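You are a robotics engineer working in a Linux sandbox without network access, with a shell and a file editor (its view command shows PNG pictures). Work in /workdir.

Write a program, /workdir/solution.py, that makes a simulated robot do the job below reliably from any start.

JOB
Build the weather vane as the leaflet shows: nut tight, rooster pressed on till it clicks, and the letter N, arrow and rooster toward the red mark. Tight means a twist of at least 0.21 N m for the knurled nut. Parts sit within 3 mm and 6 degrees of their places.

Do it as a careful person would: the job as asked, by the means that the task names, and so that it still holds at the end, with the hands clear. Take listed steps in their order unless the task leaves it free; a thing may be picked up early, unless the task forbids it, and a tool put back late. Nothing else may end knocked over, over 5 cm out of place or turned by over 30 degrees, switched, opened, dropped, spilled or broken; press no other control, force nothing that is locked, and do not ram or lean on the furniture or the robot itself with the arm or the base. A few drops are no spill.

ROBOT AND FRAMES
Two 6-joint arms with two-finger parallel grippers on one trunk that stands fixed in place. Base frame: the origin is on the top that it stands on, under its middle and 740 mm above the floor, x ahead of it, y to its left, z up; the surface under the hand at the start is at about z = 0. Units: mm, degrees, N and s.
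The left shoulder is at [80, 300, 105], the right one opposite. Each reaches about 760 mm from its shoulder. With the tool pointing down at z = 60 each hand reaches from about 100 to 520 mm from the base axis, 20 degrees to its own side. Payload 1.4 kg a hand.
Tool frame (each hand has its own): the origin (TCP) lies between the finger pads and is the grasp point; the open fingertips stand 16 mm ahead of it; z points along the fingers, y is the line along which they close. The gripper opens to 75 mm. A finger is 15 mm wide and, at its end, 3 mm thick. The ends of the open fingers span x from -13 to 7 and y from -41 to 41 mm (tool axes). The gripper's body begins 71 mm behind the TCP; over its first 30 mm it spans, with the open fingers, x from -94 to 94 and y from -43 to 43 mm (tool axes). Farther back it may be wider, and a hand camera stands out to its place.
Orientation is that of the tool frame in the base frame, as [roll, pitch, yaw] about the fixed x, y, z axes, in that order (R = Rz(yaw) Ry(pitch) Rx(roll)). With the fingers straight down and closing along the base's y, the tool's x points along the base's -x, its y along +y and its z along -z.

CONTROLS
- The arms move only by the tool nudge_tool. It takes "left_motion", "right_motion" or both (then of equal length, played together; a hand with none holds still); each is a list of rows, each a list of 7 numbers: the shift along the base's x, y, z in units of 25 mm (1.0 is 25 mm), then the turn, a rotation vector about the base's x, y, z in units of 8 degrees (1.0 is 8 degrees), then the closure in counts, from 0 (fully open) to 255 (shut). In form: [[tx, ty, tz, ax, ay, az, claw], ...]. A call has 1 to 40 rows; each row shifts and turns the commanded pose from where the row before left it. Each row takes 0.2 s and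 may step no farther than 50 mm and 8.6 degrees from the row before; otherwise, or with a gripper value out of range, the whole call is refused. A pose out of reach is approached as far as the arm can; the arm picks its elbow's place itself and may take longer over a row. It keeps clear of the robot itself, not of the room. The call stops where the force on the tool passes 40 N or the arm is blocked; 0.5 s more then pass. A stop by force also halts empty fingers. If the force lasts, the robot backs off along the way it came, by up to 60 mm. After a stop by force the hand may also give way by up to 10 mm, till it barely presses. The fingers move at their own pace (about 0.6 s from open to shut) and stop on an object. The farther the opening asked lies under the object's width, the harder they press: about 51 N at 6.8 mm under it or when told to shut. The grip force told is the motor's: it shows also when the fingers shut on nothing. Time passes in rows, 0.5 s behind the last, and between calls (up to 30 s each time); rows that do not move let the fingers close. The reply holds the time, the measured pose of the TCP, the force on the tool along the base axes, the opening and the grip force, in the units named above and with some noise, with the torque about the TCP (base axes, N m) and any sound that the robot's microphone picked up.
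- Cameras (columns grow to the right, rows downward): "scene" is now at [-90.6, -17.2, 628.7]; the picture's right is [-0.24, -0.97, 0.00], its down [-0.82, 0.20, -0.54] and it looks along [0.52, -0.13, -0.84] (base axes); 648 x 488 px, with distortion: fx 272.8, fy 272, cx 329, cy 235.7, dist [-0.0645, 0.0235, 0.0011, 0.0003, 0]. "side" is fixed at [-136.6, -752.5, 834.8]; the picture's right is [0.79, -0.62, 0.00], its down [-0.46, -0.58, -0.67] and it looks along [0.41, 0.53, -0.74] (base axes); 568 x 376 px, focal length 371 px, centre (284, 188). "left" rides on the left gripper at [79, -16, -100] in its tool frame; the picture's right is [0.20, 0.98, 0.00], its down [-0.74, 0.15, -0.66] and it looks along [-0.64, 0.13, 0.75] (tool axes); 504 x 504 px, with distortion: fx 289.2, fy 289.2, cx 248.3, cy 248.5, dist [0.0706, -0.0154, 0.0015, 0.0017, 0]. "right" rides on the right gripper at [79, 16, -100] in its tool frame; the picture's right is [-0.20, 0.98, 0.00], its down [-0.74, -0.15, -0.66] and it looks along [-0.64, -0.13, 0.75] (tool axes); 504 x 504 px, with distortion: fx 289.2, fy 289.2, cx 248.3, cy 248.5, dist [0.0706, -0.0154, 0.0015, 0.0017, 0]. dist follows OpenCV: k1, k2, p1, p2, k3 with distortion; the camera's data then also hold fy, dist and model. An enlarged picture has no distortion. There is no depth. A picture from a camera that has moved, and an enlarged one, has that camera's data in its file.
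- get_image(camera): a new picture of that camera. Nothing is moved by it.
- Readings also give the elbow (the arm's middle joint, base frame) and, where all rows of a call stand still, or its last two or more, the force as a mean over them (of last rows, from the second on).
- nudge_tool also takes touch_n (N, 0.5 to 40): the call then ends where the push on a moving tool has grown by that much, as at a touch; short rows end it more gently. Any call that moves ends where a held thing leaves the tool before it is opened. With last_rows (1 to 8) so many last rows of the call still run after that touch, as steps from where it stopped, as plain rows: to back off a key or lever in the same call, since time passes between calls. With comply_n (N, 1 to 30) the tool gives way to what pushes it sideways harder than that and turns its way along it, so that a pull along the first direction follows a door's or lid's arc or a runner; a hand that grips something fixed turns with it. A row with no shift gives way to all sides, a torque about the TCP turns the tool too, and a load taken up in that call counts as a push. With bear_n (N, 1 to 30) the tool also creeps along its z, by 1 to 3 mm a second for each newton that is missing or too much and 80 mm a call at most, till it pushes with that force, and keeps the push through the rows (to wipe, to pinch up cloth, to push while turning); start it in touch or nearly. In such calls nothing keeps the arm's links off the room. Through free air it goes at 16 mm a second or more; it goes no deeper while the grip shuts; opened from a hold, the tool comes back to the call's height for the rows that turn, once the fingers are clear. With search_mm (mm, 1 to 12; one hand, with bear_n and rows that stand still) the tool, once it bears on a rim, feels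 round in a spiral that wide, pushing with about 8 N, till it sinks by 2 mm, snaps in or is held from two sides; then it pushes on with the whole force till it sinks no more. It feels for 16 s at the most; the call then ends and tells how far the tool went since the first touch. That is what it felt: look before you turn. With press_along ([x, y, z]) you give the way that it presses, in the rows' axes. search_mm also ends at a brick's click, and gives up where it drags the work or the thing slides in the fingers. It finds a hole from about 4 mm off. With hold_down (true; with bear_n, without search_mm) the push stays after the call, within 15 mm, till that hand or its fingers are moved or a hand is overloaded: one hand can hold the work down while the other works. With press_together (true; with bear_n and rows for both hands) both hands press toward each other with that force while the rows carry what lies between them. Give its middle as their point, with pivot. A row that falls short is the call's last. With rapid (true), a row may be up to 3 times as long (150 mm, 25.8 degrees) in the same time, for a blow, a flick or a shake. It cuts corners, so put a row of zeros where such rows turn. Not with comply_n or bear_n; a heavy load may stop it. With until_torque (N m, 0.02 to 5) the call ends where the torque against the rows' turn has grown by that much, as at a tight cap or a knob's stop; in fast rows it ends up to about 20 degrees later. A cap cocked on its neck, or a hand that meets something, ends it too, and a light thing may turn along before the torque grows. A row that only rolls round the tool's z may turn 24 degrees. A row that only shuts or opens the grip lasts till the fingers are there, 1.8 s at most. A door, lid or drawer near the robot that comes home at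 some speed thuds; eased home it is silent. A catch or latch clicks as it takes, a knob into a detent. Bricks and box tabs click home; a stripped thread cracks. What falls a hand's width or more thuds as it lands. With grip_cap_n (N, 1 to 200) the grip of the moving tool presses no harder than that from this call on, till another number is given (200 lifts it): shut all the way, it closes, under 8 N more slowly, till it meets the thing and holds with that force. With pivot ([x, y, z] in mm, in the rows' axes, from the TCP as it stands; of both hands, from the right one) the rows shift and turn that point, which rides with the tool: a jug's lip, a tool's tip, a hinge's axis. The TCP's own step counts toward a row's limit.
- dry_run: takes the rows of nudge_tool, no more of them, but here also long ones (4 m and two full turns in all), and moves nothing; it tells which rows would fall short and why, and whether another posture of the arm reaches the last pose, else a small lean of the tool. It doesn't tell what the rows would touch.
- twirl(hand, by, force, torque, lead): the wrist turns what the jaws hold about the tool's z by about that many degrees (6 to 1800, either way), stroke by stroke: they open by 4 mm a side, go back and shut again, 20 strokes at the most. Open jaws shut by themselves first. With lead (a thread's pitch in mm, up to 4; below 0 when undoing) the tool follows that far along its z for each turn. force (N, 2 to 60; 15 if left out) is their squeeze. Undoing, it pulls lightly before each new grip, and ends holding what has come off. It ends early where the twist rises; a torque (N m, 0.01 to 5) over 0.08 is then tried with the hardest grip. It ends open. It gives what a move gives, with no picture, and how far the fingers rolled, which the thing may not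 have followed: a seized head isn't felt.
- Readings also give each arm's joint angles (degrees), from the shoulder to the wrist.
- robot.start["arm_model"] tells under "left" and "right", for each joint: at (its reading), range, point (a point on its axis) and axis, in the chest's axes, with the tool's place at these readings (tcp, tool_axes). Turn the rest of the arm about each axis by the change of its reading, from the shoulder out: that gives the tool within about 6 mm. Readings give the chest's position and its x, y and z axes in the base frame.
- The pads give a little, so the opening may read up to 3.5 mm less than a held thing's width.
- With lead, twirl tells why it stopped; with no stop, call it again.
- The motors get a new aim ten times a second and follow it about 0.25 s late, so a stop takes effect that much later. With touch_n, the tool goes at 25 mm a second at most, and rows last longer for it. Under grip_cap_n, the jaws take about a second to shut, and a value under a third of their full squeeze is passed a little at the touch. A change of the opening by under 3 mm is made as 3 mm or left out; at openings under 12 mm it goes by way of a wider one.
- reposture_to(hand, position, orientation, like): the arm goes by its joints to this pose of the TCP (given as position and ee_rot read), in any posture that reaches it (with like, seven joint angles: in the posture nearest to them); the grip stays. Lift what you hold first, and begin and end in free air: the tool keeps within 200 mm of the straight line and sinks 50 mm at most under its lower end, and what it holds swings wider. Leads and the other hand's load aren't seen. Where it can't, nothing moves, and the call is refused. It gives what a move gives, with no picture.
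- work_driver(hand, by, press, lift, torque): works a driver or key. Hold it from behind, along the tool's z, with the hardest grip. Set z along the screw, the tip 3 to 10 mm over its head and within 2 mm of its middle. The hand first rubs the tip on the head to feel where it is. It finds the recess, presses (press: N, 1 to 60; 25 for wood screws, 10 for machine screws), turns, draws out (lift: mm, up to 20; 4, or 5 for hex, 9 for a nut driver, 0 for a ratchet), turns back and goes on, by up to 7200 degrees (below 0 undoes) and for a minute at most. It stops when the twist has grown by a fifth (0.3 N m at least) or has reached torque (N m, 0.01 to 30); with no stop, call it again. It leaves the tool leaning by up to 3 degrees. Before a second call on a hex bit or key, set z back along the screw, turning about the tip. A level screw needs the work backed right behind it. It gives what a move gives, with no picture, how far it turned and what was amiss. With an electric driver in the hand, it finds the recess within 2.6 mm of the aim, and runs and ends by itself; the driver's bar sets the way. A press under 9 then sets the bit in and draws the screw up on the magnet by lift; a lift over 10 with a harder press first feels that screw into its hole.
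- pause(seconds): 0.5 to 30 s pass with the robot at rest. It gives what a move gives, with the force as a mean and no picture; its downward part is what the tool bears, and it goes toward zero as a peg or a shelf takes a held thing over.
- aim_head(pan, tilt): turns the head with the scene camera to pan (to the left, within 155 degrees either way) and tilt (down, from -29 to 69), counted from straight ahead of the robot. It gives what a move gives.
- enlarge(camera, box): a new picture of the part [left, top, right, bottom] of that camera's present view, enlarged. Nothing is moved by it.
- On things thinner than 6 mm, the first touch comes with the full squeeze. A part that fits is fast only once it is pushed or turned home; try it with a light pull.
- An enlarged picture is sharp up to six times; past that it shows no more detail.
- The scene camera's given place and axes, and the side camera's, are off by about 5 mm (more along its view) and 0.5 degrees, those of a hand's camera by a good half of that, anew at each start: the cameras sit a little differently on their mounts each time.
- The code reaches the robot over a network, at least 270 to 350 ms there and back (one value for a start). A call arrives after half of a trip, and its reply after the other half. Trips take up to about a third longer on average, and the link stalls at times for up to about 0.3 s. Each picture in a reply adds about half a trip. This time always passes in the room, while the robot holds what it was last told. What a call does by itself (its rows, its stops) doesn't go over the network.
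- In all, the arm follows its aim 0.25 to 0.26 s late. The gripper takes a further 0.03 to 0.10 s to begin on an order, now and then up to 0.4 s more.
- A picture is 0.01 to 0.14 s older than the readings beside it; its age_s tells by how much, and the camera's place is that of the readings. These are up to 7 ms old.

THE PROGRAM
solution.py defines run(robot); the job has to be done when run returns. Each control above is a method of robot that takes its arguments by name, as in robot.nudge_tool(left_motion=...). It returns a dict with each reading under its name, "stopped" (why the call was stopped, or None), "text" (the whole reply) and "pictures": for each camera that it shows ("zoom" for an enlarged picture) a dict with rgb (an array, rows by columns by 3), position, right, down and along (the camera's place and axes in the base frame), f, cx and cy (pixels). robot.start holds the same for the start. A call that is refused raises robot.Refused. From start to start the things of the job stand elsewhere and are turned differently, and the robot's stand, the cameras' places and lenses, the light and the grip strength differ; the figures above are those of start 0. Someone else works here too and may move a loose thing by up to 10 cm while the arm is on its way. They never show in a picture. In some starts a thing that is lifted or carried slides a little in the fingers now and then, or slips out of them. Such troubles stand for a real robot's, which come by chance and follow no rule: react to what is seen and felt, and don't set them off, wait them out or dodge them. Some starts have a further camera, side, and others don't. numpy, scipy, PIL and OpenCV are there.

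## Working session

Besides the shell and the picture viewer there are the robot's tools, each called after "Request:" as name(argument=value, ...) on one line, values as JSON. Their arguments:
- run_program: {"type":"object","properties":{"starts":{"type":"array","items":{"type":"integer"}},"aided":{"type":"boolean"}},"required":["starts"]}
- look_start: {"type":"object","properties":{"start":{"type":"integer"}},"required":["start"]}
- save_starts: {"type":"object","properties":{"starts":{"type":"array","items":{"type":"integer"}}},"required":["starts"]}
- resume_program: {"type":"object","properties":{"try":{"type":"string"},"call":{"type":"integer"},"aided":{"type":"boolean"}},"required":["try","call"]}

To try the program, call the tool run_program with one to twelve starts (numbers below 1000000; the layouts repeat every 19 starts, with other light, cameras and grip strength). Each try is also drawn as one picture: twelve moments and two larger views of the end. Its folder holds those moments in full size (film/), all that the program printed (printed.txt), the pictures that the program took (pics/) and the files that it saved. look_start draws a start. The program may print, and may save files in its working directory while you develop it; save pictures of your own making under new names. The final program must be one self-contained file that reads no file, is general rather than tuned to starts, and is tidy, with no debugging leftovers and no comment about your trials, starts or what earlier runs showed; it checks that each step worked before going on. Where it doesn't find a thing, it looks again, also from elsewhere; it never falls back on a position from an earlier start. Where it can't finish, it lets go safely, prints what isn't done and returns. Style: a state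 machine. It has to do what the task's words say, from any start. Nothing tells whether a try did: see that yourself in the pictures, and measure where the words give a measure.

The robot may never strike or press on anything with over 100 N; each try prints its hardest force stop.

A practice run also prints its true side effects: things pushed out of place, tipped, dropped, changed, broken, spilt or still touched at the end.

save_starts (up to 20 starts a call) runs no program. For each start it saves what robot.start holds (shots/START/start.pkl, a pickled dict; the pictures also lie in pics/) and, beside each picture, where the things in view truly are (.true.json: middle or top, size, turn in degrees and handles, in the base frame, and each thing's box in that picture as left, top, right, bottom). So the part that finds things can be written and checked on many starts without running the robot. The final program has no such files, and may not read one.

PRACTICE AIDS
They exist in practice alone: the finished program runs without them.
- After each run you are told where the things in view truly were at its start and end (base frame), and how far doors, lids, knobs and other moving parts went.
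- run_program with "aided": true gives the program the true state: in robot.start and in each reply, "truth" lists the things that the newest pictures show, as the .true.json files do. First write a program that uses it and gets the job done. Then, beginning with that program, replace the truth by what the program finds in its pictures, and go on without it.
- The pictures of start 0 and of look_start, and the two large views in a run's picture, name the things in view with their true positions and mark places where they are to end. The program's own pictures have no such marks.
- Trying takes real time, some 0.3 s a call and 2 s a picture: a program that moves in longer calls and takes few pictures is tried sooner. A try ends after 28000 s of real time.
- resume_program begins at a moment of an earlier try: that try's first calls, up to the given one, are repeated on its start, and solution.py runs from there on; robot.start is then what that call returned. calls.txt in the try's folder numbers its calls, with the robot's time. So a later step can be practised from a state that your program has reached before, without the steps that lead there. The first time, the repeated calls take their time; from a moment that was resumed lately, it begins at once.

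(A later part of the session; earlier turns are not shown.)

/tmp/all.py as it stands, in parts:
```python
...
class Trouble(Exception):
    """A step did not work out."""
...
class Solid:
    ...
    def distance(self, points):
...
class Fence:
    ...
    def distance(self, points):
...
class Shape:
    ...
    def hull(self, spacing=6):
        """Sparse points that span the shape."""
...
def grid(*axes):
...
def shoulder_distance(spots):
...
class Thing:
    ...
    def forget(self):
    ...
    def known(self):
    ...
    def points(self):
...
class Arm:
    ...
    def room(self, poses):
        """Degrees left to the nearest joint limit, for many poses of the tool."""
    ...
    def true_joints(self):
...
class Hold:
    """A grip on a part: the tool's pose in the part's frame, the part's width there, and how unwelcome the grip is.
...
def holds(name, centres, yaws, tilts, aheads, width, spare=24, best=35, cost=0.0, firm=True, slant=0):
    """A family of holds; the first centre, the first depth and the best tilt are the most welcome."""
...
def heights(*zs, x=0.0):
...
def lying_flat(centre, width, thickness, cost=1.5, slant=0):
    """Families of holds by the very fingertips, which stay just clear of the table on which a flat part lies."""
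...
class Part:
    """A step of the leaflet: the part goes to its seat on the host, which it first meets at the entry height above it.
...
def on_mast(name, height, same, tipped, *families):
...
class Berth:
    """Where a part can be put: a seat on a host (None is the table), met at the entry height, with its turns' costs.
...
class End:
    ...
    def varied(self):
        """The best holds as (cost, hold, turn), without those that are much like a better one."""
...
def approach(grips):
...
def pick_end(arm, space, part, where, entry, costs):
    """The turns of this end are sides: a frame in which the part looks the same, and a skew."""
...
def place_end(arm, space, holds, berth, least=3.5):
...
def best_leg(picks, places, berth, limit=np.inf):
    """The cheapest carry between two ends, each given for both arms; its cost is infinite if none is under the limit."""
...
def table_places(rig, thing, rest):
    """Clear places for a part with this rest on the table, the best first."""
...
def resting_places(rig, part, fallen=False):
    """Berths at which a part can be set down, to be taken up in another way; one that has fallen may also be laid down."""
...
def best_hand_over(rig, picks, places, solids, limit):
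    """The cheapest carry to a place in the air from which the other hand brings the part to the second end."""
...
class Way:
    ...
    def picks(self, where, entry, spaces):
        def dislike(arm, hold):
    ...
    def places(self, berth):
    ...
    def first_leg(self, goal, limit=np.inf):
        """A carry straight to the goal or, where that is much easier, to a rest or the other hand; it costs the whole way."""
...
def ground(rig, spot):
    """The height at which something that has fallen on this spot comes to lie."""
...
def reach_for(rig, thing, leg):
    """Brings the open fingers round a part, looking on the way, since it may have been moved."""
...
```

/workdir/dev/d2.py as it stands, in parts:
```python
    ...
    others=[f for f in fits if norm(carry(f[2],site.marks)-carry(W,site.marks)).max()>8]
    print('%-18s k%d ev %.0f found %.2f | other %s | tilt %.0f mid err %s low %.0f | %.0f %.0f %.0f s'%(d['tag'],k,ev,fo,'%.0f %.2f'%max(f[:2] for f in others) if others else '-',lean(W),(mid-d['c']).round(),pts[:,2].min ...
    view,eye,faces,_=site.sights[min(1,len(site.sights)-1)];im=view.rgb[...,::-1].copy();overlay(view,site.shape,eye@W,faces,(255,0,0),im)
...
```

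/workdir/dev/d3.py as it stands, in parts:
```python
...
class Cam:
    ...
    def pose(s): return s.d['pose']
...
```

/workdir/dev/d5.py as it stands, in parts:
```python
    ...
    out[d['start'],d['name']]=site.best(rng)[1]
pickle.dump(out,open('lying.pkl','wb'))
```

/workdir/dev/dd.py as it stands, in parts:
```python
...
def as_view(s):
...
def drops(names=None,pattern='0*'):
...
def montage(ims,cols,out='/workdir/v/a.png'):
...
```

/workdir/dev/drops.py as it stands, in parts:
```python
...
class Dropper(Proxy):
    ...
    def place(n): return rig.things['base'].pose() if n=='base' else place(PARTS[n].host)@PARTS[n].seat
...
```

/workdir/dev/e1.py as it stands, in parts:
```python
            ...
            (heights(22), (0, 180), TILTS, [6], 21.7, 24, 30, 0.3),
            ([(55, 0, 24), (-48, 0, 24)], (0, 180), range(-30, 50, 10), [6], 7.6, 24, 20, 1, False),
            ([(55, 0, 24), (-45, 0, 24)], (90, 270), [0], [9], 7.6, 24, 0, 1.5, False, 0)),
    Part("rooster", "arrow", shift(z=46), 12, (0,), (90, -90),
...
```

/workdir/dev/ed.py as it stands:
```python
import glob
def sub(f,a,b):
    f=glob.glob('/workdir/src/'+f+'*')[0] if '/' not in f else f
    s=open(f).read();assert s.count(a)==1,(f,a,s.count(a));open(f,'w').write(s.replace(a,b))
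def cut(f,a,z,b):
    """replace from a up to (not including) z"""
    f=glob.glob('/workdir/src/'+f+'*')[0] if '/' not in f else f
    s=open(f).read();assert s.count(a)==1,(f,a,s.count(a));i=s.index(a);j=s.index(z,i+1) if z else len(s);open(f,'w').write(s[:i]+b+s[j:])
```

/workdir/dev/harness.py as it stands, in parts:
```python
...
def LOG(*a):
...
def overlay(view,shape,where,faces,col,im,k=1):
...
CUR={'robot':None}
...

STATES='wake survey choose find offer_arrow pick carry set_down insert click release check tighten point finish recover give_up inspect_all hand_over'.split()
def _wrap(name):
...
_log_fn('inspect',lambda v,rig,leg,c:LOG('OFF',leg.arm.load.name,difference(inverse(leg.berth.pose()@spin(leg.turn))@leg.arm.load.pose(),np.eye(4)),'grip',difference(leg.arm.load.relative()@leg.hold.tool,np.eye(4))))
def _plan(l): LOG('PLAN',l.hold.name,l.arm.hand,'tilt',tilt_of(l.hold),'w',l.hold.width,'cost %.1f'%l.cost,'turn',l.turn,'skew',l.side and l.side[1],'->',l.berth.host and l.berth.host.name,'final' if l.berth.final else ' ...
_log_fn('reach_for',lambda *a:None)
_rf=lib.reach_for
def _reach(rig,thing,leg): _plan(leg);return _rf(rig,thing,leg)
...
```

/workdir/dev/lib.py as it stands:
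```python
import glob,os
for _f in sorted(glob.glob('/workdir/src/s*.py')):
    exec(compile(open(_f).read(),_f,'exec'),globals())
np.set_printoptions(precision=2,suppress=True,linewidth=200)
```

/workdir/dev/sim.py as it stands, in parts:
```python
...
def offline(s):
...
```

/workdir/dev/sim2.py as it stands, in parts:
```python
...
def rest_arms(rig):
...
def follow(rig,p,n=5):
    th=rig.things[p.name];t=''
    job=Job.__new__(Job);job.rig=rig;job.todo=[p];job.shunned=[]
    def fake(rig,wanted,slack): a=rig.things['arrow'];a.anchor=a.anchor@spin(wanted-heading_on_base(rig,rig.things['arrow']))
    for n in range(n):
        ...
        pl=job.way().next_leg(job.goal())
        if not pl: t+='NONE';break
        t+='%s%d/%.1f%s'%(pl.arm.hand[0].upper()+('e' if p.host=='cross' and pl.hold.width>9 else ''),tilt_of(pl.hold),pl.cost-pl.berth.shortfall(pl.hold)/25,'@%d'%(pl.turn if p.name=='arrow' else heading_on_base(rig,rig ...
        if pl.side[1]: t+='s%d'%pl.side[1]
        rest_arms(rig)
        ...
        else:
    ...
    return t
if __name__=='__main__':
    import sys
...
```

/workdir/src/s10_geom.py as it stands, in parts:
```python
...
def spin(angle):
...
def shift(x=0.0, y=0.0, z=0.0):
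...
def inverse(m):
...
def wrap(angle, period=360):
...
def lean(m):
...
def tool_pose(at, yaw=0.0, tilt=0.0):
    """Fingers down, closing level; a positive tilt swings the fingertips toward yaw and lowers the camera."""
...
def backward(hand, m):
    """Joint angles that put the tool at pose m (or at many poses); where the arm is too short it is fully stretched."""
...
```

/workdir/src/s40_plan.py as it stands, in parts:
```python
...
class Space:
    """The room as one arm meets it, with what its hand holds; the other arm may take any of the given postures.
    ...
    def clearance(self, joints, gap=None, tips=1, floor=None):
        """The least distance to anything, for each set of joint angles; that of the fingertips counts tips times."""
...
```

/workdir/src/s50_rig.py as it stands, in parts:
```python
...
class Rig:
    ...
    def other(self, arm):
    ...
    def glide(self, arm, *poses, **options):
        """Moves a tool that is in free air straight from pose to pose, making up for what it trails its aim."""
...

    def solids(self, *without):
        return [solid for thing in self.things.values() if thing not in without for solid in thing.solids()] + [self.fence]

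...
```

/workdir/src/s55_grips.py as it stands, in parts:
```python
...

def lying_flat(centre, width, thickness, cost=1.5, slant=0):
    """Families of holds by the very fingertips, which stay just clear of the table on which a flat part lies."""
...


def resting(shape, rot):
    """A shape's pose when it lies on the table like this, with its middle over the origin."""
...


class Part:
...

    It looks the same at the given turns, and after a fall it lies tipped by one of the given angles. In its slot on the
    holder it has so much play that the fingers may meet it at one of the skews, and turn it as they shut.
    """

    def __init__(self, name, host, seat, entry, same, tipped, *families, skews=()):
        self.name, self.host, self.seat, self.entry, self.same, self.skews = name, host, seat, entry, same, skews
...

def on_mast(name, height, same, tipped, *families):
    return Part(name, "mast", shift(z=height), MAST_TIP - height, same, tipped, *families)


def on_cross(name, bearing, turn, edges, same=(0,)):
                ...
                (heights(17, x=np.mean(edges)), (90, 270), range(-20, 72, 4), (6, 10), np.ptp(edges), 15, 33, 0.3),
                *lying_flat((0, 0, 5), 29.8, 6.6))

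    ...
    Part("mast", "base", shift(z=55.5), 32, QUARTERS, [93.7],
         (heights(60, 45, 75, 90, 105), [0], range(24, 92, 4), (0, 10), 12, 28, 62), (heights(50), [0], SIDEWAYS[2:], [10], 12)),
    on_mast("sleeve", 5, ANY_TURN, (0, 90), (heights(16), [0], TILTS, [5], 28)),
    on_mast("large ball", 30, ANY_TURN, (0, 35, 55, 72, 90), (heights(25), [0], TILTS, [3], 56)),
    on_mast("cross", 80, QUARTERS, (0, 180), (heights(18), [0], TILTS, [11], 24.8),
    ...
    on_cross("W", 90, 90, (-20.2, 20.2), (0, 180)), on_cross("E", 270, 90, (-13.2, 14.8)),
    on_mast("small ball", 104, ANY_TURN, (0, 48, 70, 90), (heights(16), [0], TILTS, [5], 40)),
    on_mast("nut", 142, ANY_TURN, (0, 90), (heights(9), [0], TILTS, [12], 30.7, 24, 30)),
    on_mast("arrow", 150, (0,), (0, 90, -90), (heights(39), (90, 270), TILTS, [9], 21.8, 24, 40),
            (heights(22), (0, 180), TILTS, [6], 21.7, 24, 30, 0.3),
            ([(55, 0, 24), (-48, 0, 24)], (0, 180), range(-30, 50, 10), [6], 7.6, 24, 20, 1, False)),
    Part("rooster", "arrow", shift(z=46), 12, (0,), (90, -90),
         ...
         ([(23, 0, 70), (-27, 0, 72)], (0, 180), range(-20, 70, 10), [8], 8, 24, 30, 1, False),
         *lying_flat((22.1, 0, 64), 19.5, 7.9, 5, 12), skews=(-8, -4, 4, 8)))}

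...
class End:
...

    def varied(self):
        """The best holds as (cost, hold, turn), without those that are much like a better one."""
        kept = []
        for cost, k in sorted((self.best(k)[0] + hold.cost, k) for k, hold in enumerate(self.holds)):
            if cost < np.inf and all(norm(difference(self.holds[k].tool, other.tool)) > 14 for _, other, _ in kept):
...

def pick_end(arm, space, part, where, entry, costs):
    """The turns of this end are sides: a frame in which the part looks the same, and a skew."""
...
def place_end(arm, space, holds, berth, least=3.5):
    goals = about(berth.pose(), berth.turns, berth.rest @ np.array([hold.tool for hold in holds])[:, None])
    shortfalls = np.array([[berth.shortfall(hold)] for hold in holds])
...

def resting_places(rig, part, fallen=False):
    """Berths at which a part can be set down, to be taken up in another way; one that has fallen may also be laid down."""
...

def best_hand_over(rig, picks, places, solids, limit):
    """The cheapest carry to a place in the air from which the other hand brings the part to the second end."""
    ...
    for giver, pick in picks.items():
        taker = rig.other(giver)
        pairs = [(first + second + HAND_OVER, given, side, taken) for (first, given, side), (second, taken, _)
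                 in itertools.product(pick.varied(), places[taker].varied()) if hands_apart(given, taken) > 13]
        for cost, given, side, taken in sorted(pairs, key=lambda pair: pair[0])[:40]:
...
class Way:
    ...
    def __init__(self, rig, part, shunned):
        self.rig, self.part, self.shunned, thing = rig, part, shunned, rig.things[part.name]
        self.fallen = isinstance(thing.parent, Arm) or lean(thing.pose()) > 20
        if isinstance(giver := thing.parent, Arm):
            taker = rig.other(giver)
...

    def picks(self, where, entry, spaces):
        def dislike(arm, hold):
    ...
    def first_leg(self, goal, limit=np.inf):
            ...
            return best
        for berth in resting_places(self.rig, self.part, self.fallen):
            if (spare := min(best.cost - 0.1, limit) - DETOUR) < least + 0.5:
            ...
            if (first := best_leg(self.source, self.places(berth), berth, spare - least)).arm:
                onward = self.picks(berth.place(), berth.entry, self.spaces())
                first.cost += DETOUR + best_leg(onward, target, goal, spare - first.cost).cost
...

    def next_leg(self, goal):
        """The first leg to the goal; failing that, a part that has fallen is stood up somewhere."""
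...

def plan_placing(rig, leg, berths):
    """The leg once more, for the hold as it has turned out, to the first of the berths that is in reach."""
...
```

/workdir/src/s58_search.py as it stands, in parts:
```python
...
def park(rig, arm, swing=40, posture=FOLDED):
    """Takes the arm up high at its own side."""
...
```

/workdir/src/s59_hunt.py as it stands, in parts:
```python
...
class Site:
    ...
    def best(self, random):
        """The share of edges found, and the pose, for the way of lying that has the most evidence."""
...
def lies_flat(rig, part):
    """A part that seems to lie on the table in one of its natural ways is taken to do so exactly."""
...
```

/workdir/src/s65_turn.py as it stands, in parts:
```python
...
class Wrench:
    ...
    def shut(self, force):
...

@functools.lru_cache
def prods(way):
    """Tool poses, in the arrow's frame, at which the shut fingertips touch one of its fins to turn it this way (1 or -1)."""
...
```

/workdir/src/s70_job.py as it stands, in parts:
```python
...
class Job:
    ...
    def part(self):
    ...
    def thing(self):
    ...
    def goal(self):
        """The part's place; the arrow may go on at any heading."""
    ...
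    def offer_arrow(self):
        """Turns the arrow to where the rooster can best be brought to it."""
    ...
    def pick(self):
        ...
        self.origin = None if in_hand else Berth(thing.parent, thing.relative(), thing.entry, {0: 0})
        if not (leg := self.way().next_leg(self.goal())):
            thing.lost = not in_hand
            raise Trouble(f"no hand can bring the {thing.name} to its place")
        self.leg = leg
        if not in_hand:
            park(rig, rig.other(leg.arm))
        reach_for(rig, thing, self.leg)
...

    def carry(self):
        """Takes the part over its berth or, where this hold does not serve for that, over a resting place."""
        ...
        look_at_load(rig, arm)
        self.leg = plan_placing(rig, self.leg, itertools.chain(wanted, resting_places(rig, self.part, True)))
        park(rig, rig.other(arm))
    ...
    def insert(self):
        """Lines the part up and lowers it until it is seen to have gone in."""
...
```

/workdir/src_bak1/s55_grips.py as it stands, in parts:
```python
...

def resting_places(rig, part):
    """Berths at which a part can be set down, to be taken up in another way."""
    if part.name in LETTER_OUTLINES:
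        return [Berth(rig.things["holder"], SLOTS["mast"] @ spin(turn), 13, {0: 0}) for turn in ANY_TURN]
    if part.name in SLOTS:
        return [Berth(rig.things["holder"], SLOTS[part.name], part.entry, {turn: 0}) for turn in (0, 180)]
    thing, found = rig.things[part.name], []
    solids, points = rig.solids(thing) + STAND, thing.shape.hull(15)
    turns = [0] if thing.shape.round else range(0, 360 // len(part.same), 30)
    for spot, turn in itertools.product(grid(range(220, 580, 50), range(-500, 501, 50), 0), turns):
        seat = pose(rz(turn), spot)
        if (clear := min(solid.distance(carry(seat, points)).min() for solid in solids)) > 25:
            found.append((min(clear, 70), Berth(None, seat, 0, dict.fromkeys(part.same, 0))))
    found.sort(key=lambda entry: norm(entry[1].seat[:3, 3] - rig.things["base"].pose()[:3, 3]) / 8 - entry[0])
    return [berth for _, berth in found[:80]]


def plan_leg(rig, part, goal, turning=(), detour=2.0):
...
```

```bash
cd /workdir/dev; cat > d6.py <<'EOF'
from dd import *
import lib,sys
CUR['robot']=None
import sim2
L=pickle.load(open('lying.pkl','rb'))
def cases(names):
  for d in drops(names):
    if (d['start'],d['name']) not in L: continue
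    rig=d['rig'];p=PARTS[d['name']];rig.random=np.random.default_rng(0)
    fresh=offline(d['start']%19)
    for q in PARTS.values():
        if q is p: break
        rig.things[q.name].put(rig.things[q.host],q.seat,ON_TABLE)
    later=list(PARTS)[list(PARTS).index(p.name)+1:]
    for n in later:
        if n in SLOTS: rig.things[n].put(rig.things['holder'],SLOTS[n],IN_SLOT,PARTS[n].entry)
    rig.things[p.name].put(None,L[d['start'],d['name']],LYING);lies_flat(rig,p);rest_arms(rig)
    yield d,rig,p
if __name__=='__main__':
  for d,rig,p in cases(sys.argv[1:]):
    t0=time.time();pts=rig.things[p.name].points();h=carry(inverse(rig.things['holder'].pose()),pts.mean(0))
    print('%-18s'%d['tag'],'at',pts.mean(0).round(),'on holder',h[:2].round(),'low %.0f'%pts[:,2].min(),follow(rig,p),'%.0f s'%(time.time()-t0),flush=True)
EOF
export OMP_NUM_THREADS=1 OPENBLAS_NUM_THREADS=1; (timeout 570 python3 d6.py N S W E > /tmp/a.txt 2>&1 &) ; timeout 570 python3 d6.py mast rooster arrow sleeve nut smallball cross > /tmp/b.txt 2>&1; sleep 60; cat /tmp/a.txt /tmp/b.txt
```

```text
57 E t90           at [256. -44.   2.] on holder [227.   2.] low -0 NONE 51 s
57 N t0            at [262. 166.  30.] on holder [ 19. -21.] low 7 NONE 1 s
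57 arrow t0        at [536.  35.  25.] on holder [111. 268.] low -0 L50/0.8@105 3 s
57 mast t99        at [397.  -8.  23.] on holder [171. 137.] low 0 R132/5.5~L48/1.0 4 s
57 nut t0          at [ 251. -340.    7.] on holder [521.  38.] low 0 R34/0.3 0 s
57 sleeve t90      at [200.  -3.  14.] on holder [195. -60.] low 0 R-62/2.7 4 s
62 nut t0          at [ 188. -489.    7.] on holder [526. -29.] low 0 R34/0.2 0 s
Traceback (most recent call last):
  File "/workdir/dev/d6.py", line 22, in <module>
    print('%-18s'%d['tag'],'at',pts.mean(0).round(),'on holder',h[:2].round(),'low %.0f'%pts[:,2].min(),follow(rig,p),'%.0f s'%(time.time()-t0),flush=True)
                                                                                                        ~~~~~~^^^^^^^
  File "/workdir/dev/sim2.py", line 12, in follow
    old,lib.swing=lib.swing,fake;job.offer_arrow();lib.swing=old
                                 ~~~~~~~~~~~~~~~^^
  File "/workdir/dev/harness.py", line 67, in g
    LOG('== %s %s call %d t%.0f real%.0f'%(name,part,r.n,r.last['t'] if r.last else 0,time.time()-T0))
                                                     ^^^
AttributeError: 'NoneType' object has no attribute 'n'
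```

```bash
cd /workdir; pkill -f d6.py; cat > /tmp/e.py <<'EOF'
import sys;sys.path.insert(0,'/workdir/dev')
from ed import *
cut('s55','def lying_flat(','def resting(','''def pinches(thickness, *spans):
    """Families of holds by the very fingertips, which stay just clear of what a flat part lies on.

    Each span is a middle (x, z) in the part's plane, a width, and the slant of that width from level.
    """
    return [([(x, 0, z)], (90, 270), [sign * tilt],
             [15 + (clear - thickness / 2 + 6 * abs(np.cos(tilt * DEG))) / np.sin(tilt * DEG) for clear in (1.4, 2.6)],
             width, 14, 90, 3, True, slant) for x, z, width, slant in spans for tilt in (60, 75, 90, 105, 120) for sign in (1, -1)]


''')
sub('s55','*lying_flat((0, 0, 5), 29.8, 6.6))','''*pinches(6.6, (0, 4, 29.8, 0), (0, -8.5, 10, 0), (np.mean(edges), 37, np.ptp(edges), 0),
                         (13, 21.3, 42.6, 90), (-13, 21.3, 42.6, 90)))''')
sub('s55','*lying_flat((22.1, 0, 64), 19.5, 7.9, 5, 12), skews','*pinches(7.9, (22.1, 64, 19.5, 12), (0, 39, 32, 90), (0, -7, 14, 0), (0, 3, 25.9, 0)), skews')
sub('s55','''    on_mast("sleeve", 5, ANY_TURN, (0, 90), (heights(16), [0], TILTS, [5], 28)),
    on_mast("large ball", 30, ANY_TURN, (0, 35, 55, 72, 90), (heights(25), [0], TILTS, [3], 56)),''','''    on_mast("sleeve", 5, ANY_TURN, (0, 90), (heights(16), [0], TILTS, [5], 28), end_to_end(25, 8)),
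    on_mast("large ball", 30, ANY_TURN, (0, 35, 55, 72, 90), (heights(25), [0], TILTS, [3], 56), end_to_end(50.2, 0)),''')
sub('s55','(heights(16), [0], TILTS, [5], 40)),','(heights(16), [0], TILTS, [5], 40), end_to_end(31.8, 2)),')
sub('s55','[12], 30.7, 24, 30)),','[12], 30.7, 24, 30), end_to_end(14, 8)),')
sub('s55','def resting(','''def end_to_end(height, ahead):
    """A family of holds on the two ends of a round part that lies on its side."""
    return heights(height / 2), [90], [0], [ahead], height, 18, 0, 3, False, 90


def resting(''')
sub('s55','''[6], 7.6, 24, 20, 1, False)),''','''[6], 7.6, 24, 20, 1, False),
            *pinches(12, (50, 24, 7.6, 90), (-40, 24, 7.6, 90), (0, 23, 46, 90))),''')
sub('s55','''(heights(50), [0], SIDEWAYS[2:], [10], 12)),''','''
         (heights(50, 80, 110), [0], (*SIDEWAYS[1:], -118), (10, 13), 12, 18, 62, 1)),''')
sub('s55','28, 62), \n','28, 62),\n')
cut('s55','def resting_places(','@functools.lru_cache\ndef meeting_poses','''def resting_places(rig, part):
    """Berths at which a part can be stood up, to be taken again in another way."""
    holder = rig.things["holder"]
    if part.name in LETTER_OUTLINES:
        return [Berth(holder, SLOTS["mast"] @ spin(turn), 13, {0: 0}) for turn in ANY_TURN]
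    if part.name in SLOTS:
        return [Berth(holder, SLOTS[part.name], part.entry, {turn: 0}) for turn in (0, 180)]
    return table_places(rig, rig.things[part.name], np.eye(4))


def lying_places(rig, part):
    for rest in part.rests:
        if abs(lean(rest) - 90) < 5:
            yield from table_places(rig, rig.things[part.name], rest)


''')
sub('s55','        self.fallen = isinstance(thing.parent, Arm) or lean(thing.pose()) > 20\n','')
sub('s55','resting_places(self.rig, self.part, self.fallen):','resting_places(self.rig, self.part):')
cut('s55','    def next_leg(','def plan_placing','''    def legs(self, goal):
        """The first leg to the goal; then those by which the part is at least stood up, or laid in the open."""
        yield self.first_leg(goal)
        berths = resting_places(self.rig, self.part)
        yield from (best_leg(self.source, self.places(berth), berth) for berth in berths)
        yield from (best_hand_over(self.rig, self.source, self.places(berth), self.solids()) for berth in berths[:12:3] + berths[1:2])
        yield from (best_leg(self.source, self.places(berth), berth) for berth in lying_places(self.rig, self.part))

    def next_leg(self, goal):
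        return next((leg for leg in self.legs(goal) if leg.arm), None)


''')
sub('s55','def best_hand_over(rig, picks, places, solids, limit):','def best_hand_over(rig, picks, places, solids, limit=np.inf):')
sub('s70','resting_places(rig, self.part, True)','resting_places(rig, self.part), lying_places(rig, self.part)')
sub('/workdir/dev/d6.py','''    for n in later:
        if n in SLOTS: rig.things[n].put(rig.things['holder'],SLOTS[n],IN_SLOT,PARTS[n].entry)
''','')
sub('/workdir/dev/d6.py','import sim2\n','import sim2\nlib.Job.offer_arrow=lib.Job.offer_arrow.__wrapped__\nimport harness;harness.LOG=lambda *a:None\nlib.heading_on_base=sim2.heading_on_base\n')
sub('/workdir/dev/d6.py',"'low %.0f'%pts[:,2].min(),","'low %.0f'%pts[:,2].min(),'picks',[len(e.varied()) for e in Way(rig,p,[]).source.values()],")
EOF
python3 /tmp/e.py; cd dev; export OMP_NUM_THREADS=1 OPENBLAS_NUM_THREADS=1; (timeout 400 python3 d6.py N S W E > /tmp/a.txt 2>&1 &) ; timeout 400 python3 d6.py mast rooster arrow sleeve nut smallball cross > /tmp/b.txt 2>&1; sleep 30; cat /tmp/a.txt /tmp/b.txt
```

```text
57 E t90           at [256. -44.   2.] on holder [227.   2.] low -0 picks [1, 5] Re75/6.3 1 s
57 N t0            at [262. 166.  30.] on holder [ 19. -21.] low 7 picks [0, 0] NONE 12 s
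57 S t91           at [305. 271.  11.] on holder [-92.   7.] low 9 picks [0, 1] Le-48/6.7 1 s
57 W t94           at [240. 169.  28.] on holder [ 19. -43.] low 23 picks [4, 22] Le90/4.8 2 s
62 N t90           at [291.  44.  10.] on holder [-18.  -7.] low 8 picks [0, 0] NONE 9 s
62 S t91           at [273.   5.  15.] on holder [ 23. -20.] low 11 picks [1, 0] Re-165/7.0_Re105/11.4~Le75/4.2 8 s
62 W t103          at [ 274. -106.   10.] on holder [132.   1.] low 5 picks [4, 0] Re-75/11.3~Le60/3.5>R28/0.2 2 s
65 N t95           at [252. 159.  10.] on holder [ 14. -65.] low 3 picks [0, 0] NONE 10 s
65 S t91           at [316. 215.  11.] on holder [-35.   8.] low 8 picks [0, 0] NONE 10 s
65 W t0            at [331. 102.  38.] on holder [81.  9.] low 12 picks [12, 14] R32/1.2 2 s
70 E t90           at [244.  90.   4.] on holder [  94. -104.] low -0 picks [8, 19] Le90/4.3 1 s
70 N t77           at [399.  78.   9.] on holder [134.  47.] low 1 picks [1, 0] Re90/11.7~Le75/3.9 2 s
70 S t91           at [324. 252.  12.] on holder [-49.   6.] low 9 picks [0, 0] NONE 10 s
70 W t14           at [292. 141.  51.] on holder [ 53. -48.] low 25 picks [6, 10] R32/0.6 2 s
73 E t90           at [285. 134.   4.] on holder [149.  -7.] low -0 picks [1, 6] Le120/3.9_Le90/3.9 7 s
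73 N t146          at [343. 223.  36.] on holder [58. 46.] low 10 picks [0, 0] NONE 9 s
73 S t99           at [386. 188.  10.] on holder [91. 90.] low 5 picks [0, 4] Le90/11.4~Re75/3.9 1 s
73 W t68           at [386. 101.  14.] on holder [179.  94.] low 1 picks [0, 2] Le-165/5.3_Le90/4.4 8 s
74 E t90           at [324.   7.   4.] on holder [177.  52.] low -0 picks [6, 6] Le75/5.0 1 s
74 N t0            at [293. 156.  29.] on holder [38. -5.] low 6 picks [4, 5] Re28/2.9 1 s
74 W t83           at [309.  45.  17.] on holder [144.  30.] low 0 picks [0, 0] NONE 11 s
57 arrow t0        at [536.  35.  25.] on holder [111. 268.] low -0 picks [3, 2] L50/0.8@105 3 s
57 mast t99        at [397.  -8.  23.] on holder [171. 137.] low 0 picks [6, 16] R132/6.0~L48/1.0 1 s
57 nut t0          at [ 251. -340.    7.] on holder [521.  38.] low 0 picks [5, 0] R34/0.3 1 s
57 sleeve t90      at [200.  -3.  14.] on holder [195. -60.] low 0 picks [8, 7] R-62/2.7 2 s
62 nut t0          at [ 188. -489.    7.] on holder [526. -29.] low 0 picks [5, 0] R34/0.2 1 s
62 rooster t48     at [348.  67.  50.] on holder [-50.  44.] low 8 picks [6, 16] R60/0.4@-75 8 s
62 small ball t0   at [ 452. -898.   16.] on holder [889. 294.] low 0 picks [0, 0] NONE 8 s
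65 arrow t90       at [ 327. -102.   23.] on holder [286.   8.] low 0 picks [0, 0] NONE 17 s
65 nut t180        at [ 240. -254.    7.] on holder [439. -77.] low 0 picks [5, 1] R34/0.5 1 s
65 sleeve t90      at [ 408. -462.   14.] on holder [645.  94.] low 0 picks [9, 0] R-62/1.7 0 s
70 cross t0        at [195. -66.   7.] on holder [ 239. -183.] low -0 picks [5, 5] R38/1.1 1 s
70 nut t0          at [ 392. -417.    7.] on holder [619. -53.] low 0 picks [5, 0] R34/0.1 0 s
70 rooster t65     at [354. 318.  54.] on holder [-110.   45.] low 8 picks [0, 16] L58/0.7@-119 18 s
70 small ball t72  at [ 223. -131.   20.] on holder [ 307. -167.] low -0 picks [10, 5] R54/0.5 1 s
73 arrow t2        at [497. 145.  25.] on holder [129. 202.] low -0 picks [0, 12] L38/1.3@135 3 s
73 mast t94        at [401. 165.  11.] on holder [113. 105.] low -0 picks [2, 21] L88/0.9 0 s
73 nut t90         at [ 452. -279.   16.] on holder [555. 179.] low 0 picks [9, 0] R90/1.8 1 s
73 rooster t88     at [403. 386.   8.] on holder [-107.   97.] low -0 picks [0, 6] L105/3.9@-45 2 s
73 sleeve t0       at [ 308. -420.   13.] on holder [702.  41.] low 0 picks [5, 0] R46/1.5 12 s
```

```bash
cd /workdir/dev; cat > d7.py <<'EOF'
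from d6 import *
ims=[]
for d,rig,p in cases(['N','S','W','arrow']):
    if d['tag'] not in('57 N t0','62 N t90','65 N t95','65 S t91','70 S t91','73 N t146','74 W t83','65 arrow t90'): continue
    s=d['close'][0];v=as_view(s);im=v.rgb[...,::-1].copy();eye=inverse(s['pose'])
    for t in rig.things.values():
        if t.known() and t.name in SLOTS or t.name==p.name: overlay(v,t.shape,eye@t.pose(),np.zeros((0,3,3)),(255,0,0) if t.name==p.name else (0,160,0),im)
    im=cv2.resize(im,(384,384),interpolation=cv2.INTER_AREA);cv2.putText(im,d['tag'],(3,16),0,0.55,(0,0,255),2);ims.append(im)
montage(ims,4)
EOF
python3 d7.py
```

```text
(no output)
```

View /workdir/v/a.png

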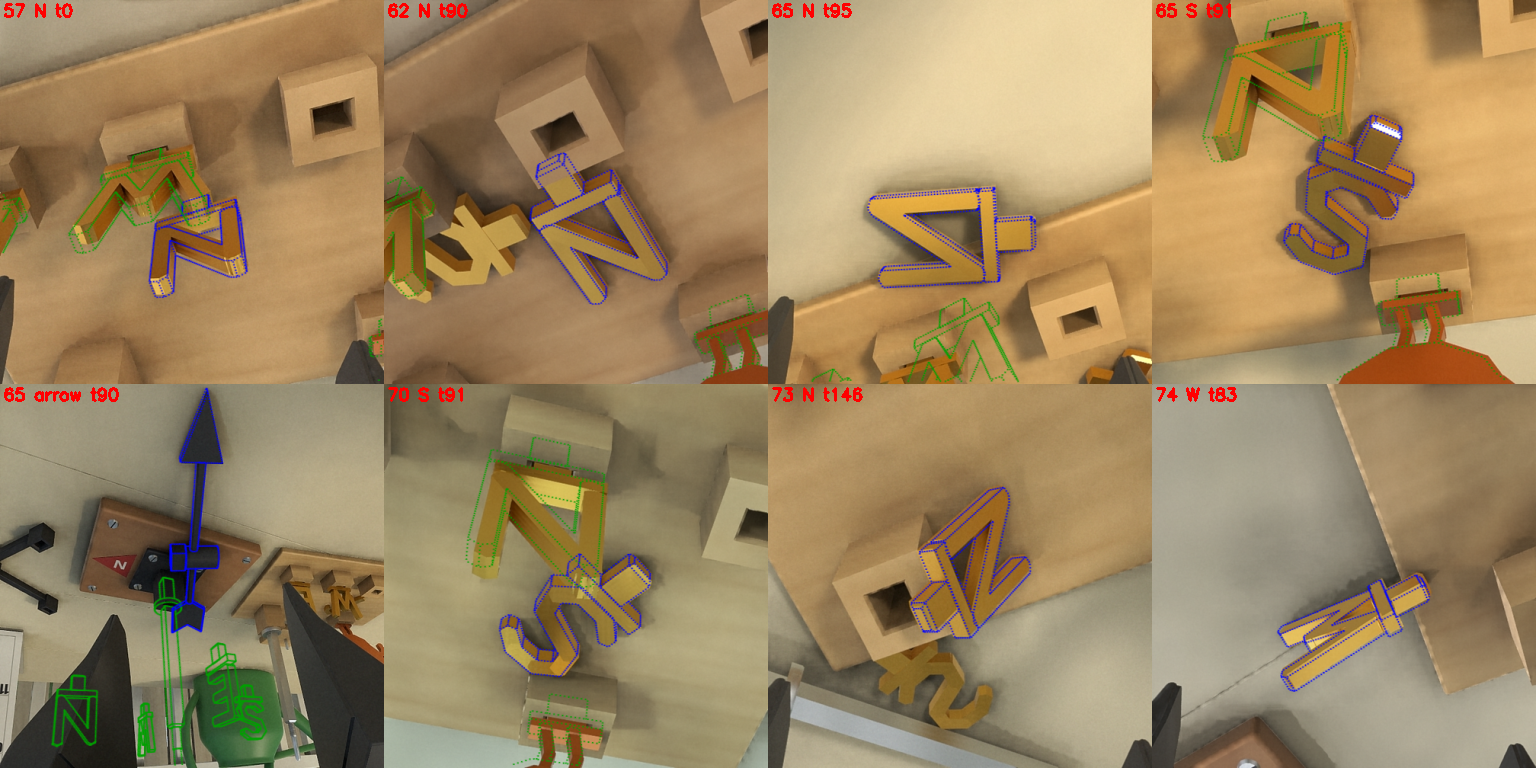

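```bash
cd /workdir/dev; cat > d8.py <<'EOF'
from d6 import *
rng=np.random.default_rng(0)
E={'S':(-14.9,15),'N':(-15,15),'W':(-20.2,20.2),'E':(-13.2,14.8)}
for d,rig,p in cases(['N','S','W','E']):
    if d['tag'] not in('57 N t0','62 N t90','65 N t95','65 S t91','70 S t91','73 N t146','74 W t83','62 S t91','57 S t91','73 W t68'): continue
    th=rig.things[p.name];W=th.pose();e=E[p.name]
    spans=[('bar',0,4,29.8,0,90),('ten',0,-8.5,10,0,90),('top',np.mean(e),35,np.ptp(e),0,90),('mid',np.mean(e),20,np.ptp(e),0,90),('l+',12,21.3,42.6,90,90),('l-',-12,21.3,42.6,90,90),('l0',0,14.8,55.6,90,90),('face',0,22,6,0,0),('ften',0,-3,6.6,0,0)]
    o=[]
    for nm,x,z,w,sl,yaw in spans:
        n=1500;cnt=np.zeros(3,int);best=-99
        tools=[];sk=[]
        for k in range(n):
            s=rng.uniform(-1,1,2)*(12,8)*(k%2)
            tools.append(pose(ry(sl),(x,0,z))@tool_pose((0,0,0),yaw+180*rng.integers(2),rng.uniform(-180,180))@pose(rx(s[0])@rz(s[1]))@shift(rng.uniform(-3,3),0,-rng.uniform(11,19) if yaw else -rng.uniform(4,22)))
        tools=np.array(tools);G=W@tools
        for arm in rig.arms.values():
            sp=Space(arm.hand,75,rig.solids(th));ways=np.stack(approach(G),1)
            ok=np.flatnonzero((arm.room(ways).min(1)>3.5)&(G[:,2,2]<-0.2))
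            if not len(ok): continue
            for j,spare in enumerate((14,9)):
                c=np.concatenate([sp.clearance(backward(arm.hand,ways[ok[i:i+20]]).reshape(-1,6),round(w+spare),4).reshape(-1,3).min(1) for i in range(0,len(ok),20)])
                good=[k for k in ok[c>3.5] if Hold(p.name,tools[k],w,spare,0,True).tightness<9 and (abs((tools[k]@(0,0,16,1))[1])<1.2+3*abs(tools[k][1,0]) or (tools[k]@(0,0,16,1))[1]*tools[k][1,2]>0 or not yaw)]
                if j==0: cnt[0]+=sum(k%2==0 for k in good);cnt[1]+=sum(k%2 for k in good)
                else: cnt[2]+=len(good)
        if cnt.any(): o.append('%s %d/%d/%d'%(nm,*cnt))
    print(d['tag'],'|',' '.join(o),flush=True)
EOF
export OMP_NUM_THREADS=1 OPENBLAS_NUM_THREADS=1; timeout 570 python3 d8.py
```

```text
57 N t0 | bar 0/2/0 top 41/30/73 mid 2/8/9 face 18/36/96
57 S t91 | top 0/1/2 l- 7/0/7 l0 3/0/3
62 N t90 | top 0/3/3
62 S t91 | l+ 0/0/3 l- 11/1/14
65 N t95 | ten 0/0/1 l- 1/0/2
65 S t91 | 
70 S t91 | 
73 N t146 | bar 58/54/111 ten 65/55/118 top 31/29/48 mid 37/49/83 ften 0/4/9
73 W t68 | bar 0/1/1 ten 0/1/2 l+ 7/6/17 l- 21/18/45 l0 0/5/6
74 W t83 | l- 72/73/153 l0 49/24/89 face 60/72/118 ften 53/61/113
```

```bash
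cd /workdir; sed -n 1,75p src/s65_turn.py | cut -c1-170; grep -n "part.holds\|\.holds" src/*.py | cut -c1-140
```

```text
# ---------------------------------------------------------------- tightening the nut

NUT_SEAT, NUT_PITCH = 135.7, 1.25
NUT_HOLDS = holds("nut", heights(9), [0], range(14, 54, 4), [12], 30.7, 14, 30)
TIGHT = 0.38  # N m beyond the arm's friction


def heading_on_base(rig, thing):
    return heading(inverse(rig.things["base"].pose()) @ thing.pose())


def plan_strokes(rig):
    """The arm, the hold and the ends of the longest arc through which a hand can turn the nut."""
    mast, turns = rig.things["mast"], np.arange(0, 360, 5)
    solids = rig.solids(mast, rig.things["nut"], rig.things["small ball"])
    best, most = None, 0
    for arm, hold in itertools.product(rig.arms.values(), NUT_HOLDS):
        low, high = (about(mast.pose() @ shift(z=z), turns, hold.tool) for z in (NUT_SEAT, NUT_SEAT + 8))
        clear = Space(arm.hand, round(hold.opening), solids).clearance(backward(arm.hand, low))
        good = (np.minimum(arm.room(low), arm.room(high)) > 5) & (clear > 8)
        length = -5
        for k in range(2 * len(turns)):
            length = length + 5 if good[k % len(turns)] else -5
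            if length >= 40 and (worth := min(length, 130) - 40 * hold.cost) > most:
                spare = max(length - 110, 0) / 2
                best, most = (arm, hold, 5 * k - spare, 5 * k - length + spare), worth
    if best is None:
        raise Trouble("no hand can turn the nut")
    return best


class Wrench:
    """A hand that turns the nut clockwise, stroke by stroke, from the first angle to the last."""

    def __init__(self, rig):
        self.rig, self.nut, self.mast = rig, rig.things["nut"], rig.things["mast"]
        self.arm, self.hold, self.first, self.last = plan_strokes(rig)
        self.friction = [0.05]

    def height(self):
        return self.nut.relative()[2, 3]

    def arc(self, *angles):
        return about(self.mast.pose() @ shift(z=self.height()), np.linspace(angles[0], angles[-1], 16), self.hold.tool)

    def angle(self):
        middle = (self.first + self.last) / 2
        return middle + wrap(heading(inverse(self.mast.pose()) @ self.arm.pose() @ inverse(self.hold.tool)) - middle)

    def look(self):
        self.rig.unsettle(self.mast)
        self.nut.put(self.mast, shift(z=self.height()), (0.4, 0.4, 1.5, 1, 1, 1), MAST_TIP - NUT_SEAT)
        doubts = {self.mast: None, self.rig.things["small ball"]: None, self.nut: ASKEW}
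        return self.nut in look(self.rig, self.rig.cameras[self.arm.hand], doubts, self.nut.points(), 30)

    def come(self):
        middle = (self.first + self.last) / 2
        park(self.rig, self.rig.other(self.arm))
        self.rig.travel(self.arm, self.arc(middle)[0] @ shift(z=-35), self.hold.opening)
        if not self.look():
            self.nut.lost = True
            raise Trouble("the nut is not to be seen on the mast")
        self.rig.glide(self.arm, self.arc(middle)[0], mm=10)

    def open_at(self, angle):
        self.rig.grip(self.arm, self.hold.opening)
        self.rig.glide(self.arm, *self.arc(self.angle(), angle), mm=30, degrees=8)

    def shut(self, force):
        self.rig.grip(self.arm, 0, grip_cap_n=force)
        if abs(self.arm.gap - self.hold.width + 1) > 4:
            self.rig.grip(self.arm, self.hold.opening)
            raise Trouble("the fingers missed the nut")

    def stroke(self, sink):
src/s55_grips.py:79:        self.holds = [hold for family in families for hold in holds(name, *family)]
src/s55_grips.py:166:        self.space, self.holds, self.turns, self.spare, self.least, self.known = space, holds, list(turns), spare, leas
src/s55_grips.py:175:            hold, best = self.holds[k], (np.inf, None)
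src/s55_grips.py:189:        for cost, k in sorted((self.best(k)[0] + hold.cost, k) for k, hold in enumerate(self.holds)):
src/s55_grips.py:190:            if cost < np.inf and all(norm(difference(self.holds[k].tool, other.tool)) > 14 for _, other, _ in kept):
src/s55_grips.py:191:                kept.append((cost, self.holds[k], self.best(k)[1]))
src/s55_grips.py:203:    grips = frames @ np.array([hold.tool for hold in part.holds])[:, None]
src/s55_grips.py:205:    return End(arm, space, part.holds, sides, ways, np.add(costs, [abs(skew) / 6 for _, skew in sides]))
src/s55_grips.py:233:               for arm, pick in picks.items() for k, hold in enumerate(pick.holds)]
src/s55_grips.py:343:        return {arm: pick_end(arm, space, self.part, where, entry, [[dislike(arm, hold)] for hold in self.part.holds])
src/s55_grips.py:347:        return {arm: place_end(arm, space, self.part.holds, berth) for arm, space in self.spaces().items()}
```

```bash
cd /workdir; cat > /tmp/e.py <<'EOF'
import sys;sys.path.insert(0,'/workdir/dev')
from ed import *
cut('s55','def pinches(','def end_to_end(','''def all_round(thickness, face, *spans):
    """Families of holds from any side for a flat part that has fallen: by its faces at a point, or across a span.

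    A span is a middle (x, z), a width and its slant from level; the fingertips stay just clear of what the part lies on.
    """
    yield [face], (0, 180), range(-165, 181, 15), (4, 12, 20), thickness, 14, 30, 2, False
    for (x, z, width, slant), tilt in itertools.product(spans, range(-165, 181, 15)):
        cosine, sine = np.abs(rz(tilt)[:2, 0])
        aheads = [15 + (clear - thickness / 2 + 6 * cosine) / sine for clear in (1.4, 2.6)] if sine > 0.7 else [10]
        yield [(x, 0, z)], (90, 270), [tilt], aheads, width, 12, 90, 2, True, slant


''')
sub('s55','''    holder it has so much play that the fingers may meet it at one of the skews, and turn it as they shut.
''','''    holder it has so much play that the fingers may meet it at one of the skews, and turn it as they shut.
    The awkward holds are kept for when it has fallen.
''')
sub('s55','*families, skews=()):','*families, awkward=(), skews=()):')
sub('s55','''        self.holds = [hold for family in families for hold in holds(name, *family)]
''','''        self.holds, self.awkward = ([hold for family in some for hold in holds(name, *family)] for some in (families, awkward))
''')
sub('s55','''def on_mast(name, height, same, tipped, *families):
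    return Part(name, "mast", shift(z=height), MAST_TIP - height, same, tipped, *families)
''','''def on_mast(name, height, same, tipped, *families, awkward=()):
    return Part(name, "mast", shift(z=height), MAST_TIP - height, same, tipped, *families, awkward=awkward)
''')
cut('s55','*pinches(6.6,','\n\n\nTILTS','''awkward=all_round(6.2, (0, 0, 22), (0, 4, 29.8, 0), (0, -8.5, 10, 0), (np.mean(edges), 36, np.ptp(edges), 0),
                                  (14.5, 21.3, 42.3, 90), (-14.5, 21.3, 42.3, 90)))''')
cut('s55','*pinches(7.9,',', skews','awkward=all_round(7.9, (0, 0, 40), (22.1, 64, 19.5, 12), (0, 39, 32, 90), (0, -7, 14, 0), (0, 3, 25.9, 0))')
sub('s55','''20, 1, False),
            *pinches(12, (50, 24, 7.6, 90), (-40, 24, 7.6, 90), (0, 23, 46, 90))),''','''20, 1, False),
            awkward=all_round(7.6, (70, 0, 24), (40, 24, 7.6, 90), (-35, 24, 7.6, 90), (0, 23, 46, 90))),''')
for a in ('25, 8','50.2, 0','31.8, 2','14, 8'): sub('s55','end_to_end(%s)'%a,'awkward=end_to_end(%s)'%a)
sub('s55','''    """A family of holds on the two ends of a round part that lies on its side."""
    return heights(height / 2), [90], [0], [ahead], height, 18, 0, 3, False, 90''','''    """Families of holds on the two ends of a round part that lies on its side."""
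    return [(heights(height / 2), [90], [0], [ahead], height, 18, 0, 3, False, 90)]''')
sub('s55','''28, 62),
         (heights(50, 80, 110), [0], (*SIDEWAYS[1:], -118), (10, 13), 12, 18, 62, 1)),''','''28, 62),
         awkward=[(heights(50, 80, 110), [0], (*SIDEWAYS[1:], -118), (10, 13), 12, 18, 62, 1)]),''')
sub('s55','def pick_end(arm, space, part, where, entry, costs):','def pick_end(arm, space, part, holds, where, entry, costs):')
sub('s55','for hold in part.holds])[:, None]','for hold in holds])[:, None]')
sub('s55','End(arm, space, part.holds, sides','End(arm, space, holds, sides')
cut('s55','        if isinstance(giver := thing.parent','    def solids','''        fallen = thing.parent is None and (lean(thing.pose()) > 10 or part.name in SLOTS)
        self.holds = part.holds + part.awkward * fallen
        if isinstance(giver := thing.parent, Arm):
            taker = rig.other(giver)
            beside = Space(taker.hand, 75, self.solids(), [giver.true_joints()], other_gap=giver.gap)
            self.source = self.picks(self.holds, thing.pose(), -10, {taker: beside})
        else:
            self.source = self.picks(self.holds, thing.pose(), thing.entry, self.spaces())

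''')
sub('s55','def picks(self, where, entry, spaces):','def picks(self, holds, where, entry, spaces):')
sub('s55','self.part, where, entry, [[dislike(arm, hold)] for hold in self.part.holds])','self.part, holds, where, entry, [[dislike(arm, hold)] for hold in holds])')
sub('s55','place_end(arm, space, self.part.holds, berth)','place_end(arm, space, self.holds, berth)')
sub('s55','onward = self.picks(berth.place()','onward = self.picks(self.part.holds, berth.place()')
sub('s55','''        berths = resting_places(self.rig, self.part)
''','''        if not any(end.varied() for end in self.source.values()):
            return
        berths = resting_places(self.rig, self.part)
''')
sub('s55','''    def varied(self):
        """The best holds as (cost, hold, turn), without those that are much like a better one."""
        kept = []
        for cost, k in sorted((self.best(k)[0] + hold.cost, k) for k, hold in enumerate(self.holds)):''','''    def varied(self, count=None):
        """The best among so many first holds as (cost, hold, turn), without those that are much like a better one."""
        kept = []
        for cost, k in sorted((self.best(k)[0] + hold.cost, k) for k, hold in enumerate(self.holds[:count])):''')
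sub('s55','''        taker = rig.other(giver)
        pairs = [(first + second + HAND_OVER, given, side, taken) for (first, given, side), (second, taken, _)
                 in itertools.product(pick.varied(), places[taker].varied()) if''','''        taker, usual = rig.other(giver), len(PARTS[pick.holds[0].name].holds)
        pairs = [(first + second + HAND_OVER, given, side, taken) for (first, given, side), (second, taken, _)
                 in itertools.product(pick.varied(), places[taker].varied(usual)) if''')
sub('s55','def plan_placing(','''def openness(solids, spots):
    """How wide a cone over each of these spots is free for a hand; 1 is open ground."""
    rises = np.array([25, 55, 100, 140])
    return np.min([solid.distance(spots[:, None] + rises[:, None] * UP) / rises for solid in solids], (0, 2)).clip(max=1)


def plan_shove(rig, thing):
    """A leg that puts the fingertips behind a part, and the shift by which they push it toward open ground."""
    points, solids, options = carry(thing.pose(), thing.shape.hull(3)), rig.solids(thing), []
    middle, lengths = np.r_[points.mean(0)[:2], points[:, 2].min()], np.arange(0, 121, 10)
    for bearing in range(0, 360, 15):
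        shifts, local = lengths[:, None] * rz(bearing)[:, 0], (points - middle) @ rz(bearing)
        clear = np.min([solid.distance(points + shifts[:, None] + 2 * UP) for solid in solids + STAND], (0, 2))
        gains = openness(solids + STAND, middle + shifts) + lengths / 1500 - shoulder_distance(middle + shifts).clip(450) / 500
        gains = np.where(np.cumprod(clear > min(clear[0] - 1, 0)), gains - gains[0], 0)
        lane = local[np.abs(local[:, 1]) < 9]
        rear = lane[lane[:, 0] < lane[:, 0].min() + 8].min(0) * (1, 0, 1) + (-6, 0, 2)
        for yaw, tilt, gap in grid(range(0, 360, 15), (0, 15, -15, 30), (0, 16)) if gains.max() > 0.02 else ():
            if not gap or abs(wrap(yaw, 180)) <= 15:
                tool = tool_pose((0, 0, 0), yaw, tilt)
                tips = carry(tool, grid((-8, 5.5), (-gap / 2 - 3, gap / 2 + 3), 15.5))
                tool = pose(rz(bearing), middle) @ shift(*rear - (tips[:, 0].max(), tips[:, 1].mean(), tips[:, 2].min())) @ tool
                options.append((abs(tilt) / 300 - gap / 80 - gains.max(), tool, int(gap), shifts[gains.argmax()]))
    spaces = {arm: Space(arm.hand, 75, solids) for arm in rig.arms.values()}
    for (_, tool, gap, push), arm in itertools.product(sorted(options, key=lambda option: option[0]), spaces):
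        way = np.array(approach(tool) + [shift(*push * share) @ tool for share in (0.25, 0.5, 0.75, 1)])
        if arm.room(way).min() > 5 and spaces[arm].clearance(backward(arm.hand, way), gap, 4).min() > 4:
            hold = Hold(thing.name, inverse(thing.pose()) @ tool, gap, 0, 0, False)
            if hold.tightness < np.inf:
                return Leg(0, arm, hold, (np.eye(4), 0)), push
    raise Trouble(f"no hand can get at the {thing.name}")


def plan_placing(''')
sub('s70','''        if not (leg := self.way().next_leg(self.goal())):
            thing.lost = not in_hand
            raise Trouble(f"no hand can bring the {thing.name} to its place")
''','''        if not (leg := self.way().next_leg(self.goal())):
            if thing.parent is None:
                return self.shove
            thing.lost = not in_hand
            raise Trouble(f"no hand can bring the {thing.name} to its place")
''')
sub('s70','''    def carry(self):''','''    def shove(self):
        """Pushes a part that no hand can take toward open ground, and looks for it there."""
        rig = self.rig
        self.leg, push = plan_shove(rig, self.thing)
        arm = self.leg.arm
        park(rig, rig.other(arm))
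        reach_for(rig, self.thing, self.leg)
        self.spot = self.thing.points().mean(0) + push
        self.thing.forget()
        rig.glide(arm, shift(*push) @ arm.pose(), mm=5, touch_n=20)
        rig.glide(arm, arm.pose() @ STANDOFF, mm=10)
        return self.choose

    def carry(self):''')
sub('/workdir/dev/harness.py',"offer_arrow pick carry","offer_arrow pick shove carry")
sub('/workdir/dev/harness.py',"def _plan(l): LOG(","def _plan(l):\n  if not l.berth: return LOG('PLAN shove',l.arm.hand,l.hold.width)\n  LOG(")
sub('/workdir/dev/sim2.py',"        if not pl: t+='NONE';break\n","""        if not pl and th.parent is None:
            try: l,v=plan_shove(rig,th)
            except Trouble: t+='NONE';break
            t+='[%s%d %s]'%(l.arm.hand[0],l.hold.width,v[:2].round());W=shift(*v)@th.pose();pts=carry(W,th.shape.hull(3))
            while (pts[:,2].min()>1) and min(s.distance(pts).min() for s in rig.solids(th))>1: W=shift(z=-1)@W;pts[:,2]-=1
            th.put(None,W,LYING);continue
        if not pl: t+='NONE';break
""")
EOF
python3 /tmp/e.py; cd dev; export OMP_NUM_THREADS=1 OPENBLAS_NUM_THREADS=1; (timeout 500 python3 d6.py N S > /tmp/a.txt 2>&1 &) ; timeout 500 python3 d6.py W E mast rooster arrow smallball > /tmp/b.txt 2>&1; sleep 30; cat /tmp/a.txt /tmp/b.txt
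```

```text
57 N t0            at [262. 166.  30.] on holder [ 19. -21.] low 7 picks [0, 5] L45/6.1>Re32/0.4 2 s
Traceback (most recent call last):
  File "/workdir/dev/d6.py", line 23, in <module>
    print('%-18s'%d['tag'],'at',pts.mean(0).round(),'on holder',h[:2].round(),'low %.0f'%pts[:,2].min(),'picks',[len(e.varied()) for e in Way(rig,p,[]).source.values()],follow(rig,p),'%.0f s'%(time.time()-t0),flush=True)
                                                                                                                                          ~~~^^^^^^^^^^
  File "/workdir/src/s55_grips.py", line 330, in __init__
    self.holds = part.holds + part.awkward * fallen
                              ~~~~~~~~~~~~~^~~~~~~~
TypeError: can't multiply sequence by non-int of type 'numpy.bool'
Traceback (most recent call last):
  File "/workdir/dev/d6.py", line 23, in <module>
    print('%-18s'%d['tag'],'at',pts.mean(0).round(),'on holder',h[:2].round(),'low %.0f'%pts[:,2].min(),'picks',[len(e.varied()) for e in Way(rig,p,[]).source.values()],follow(rig,p),'%.0f s'%(time.time()-t0),flush=True)
                                                                                                                                          ~~~^^^^^^^^^^
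  File "/workdir/src/s55_grips.py", line 330, in __init__
    self.holds = part.holds + part.awkward * fallen
                              ~~~~~~~~~~~~~^~~~~~~~
TypeError: can't multiply sequence by non-int of type 'numpy.bool'
```

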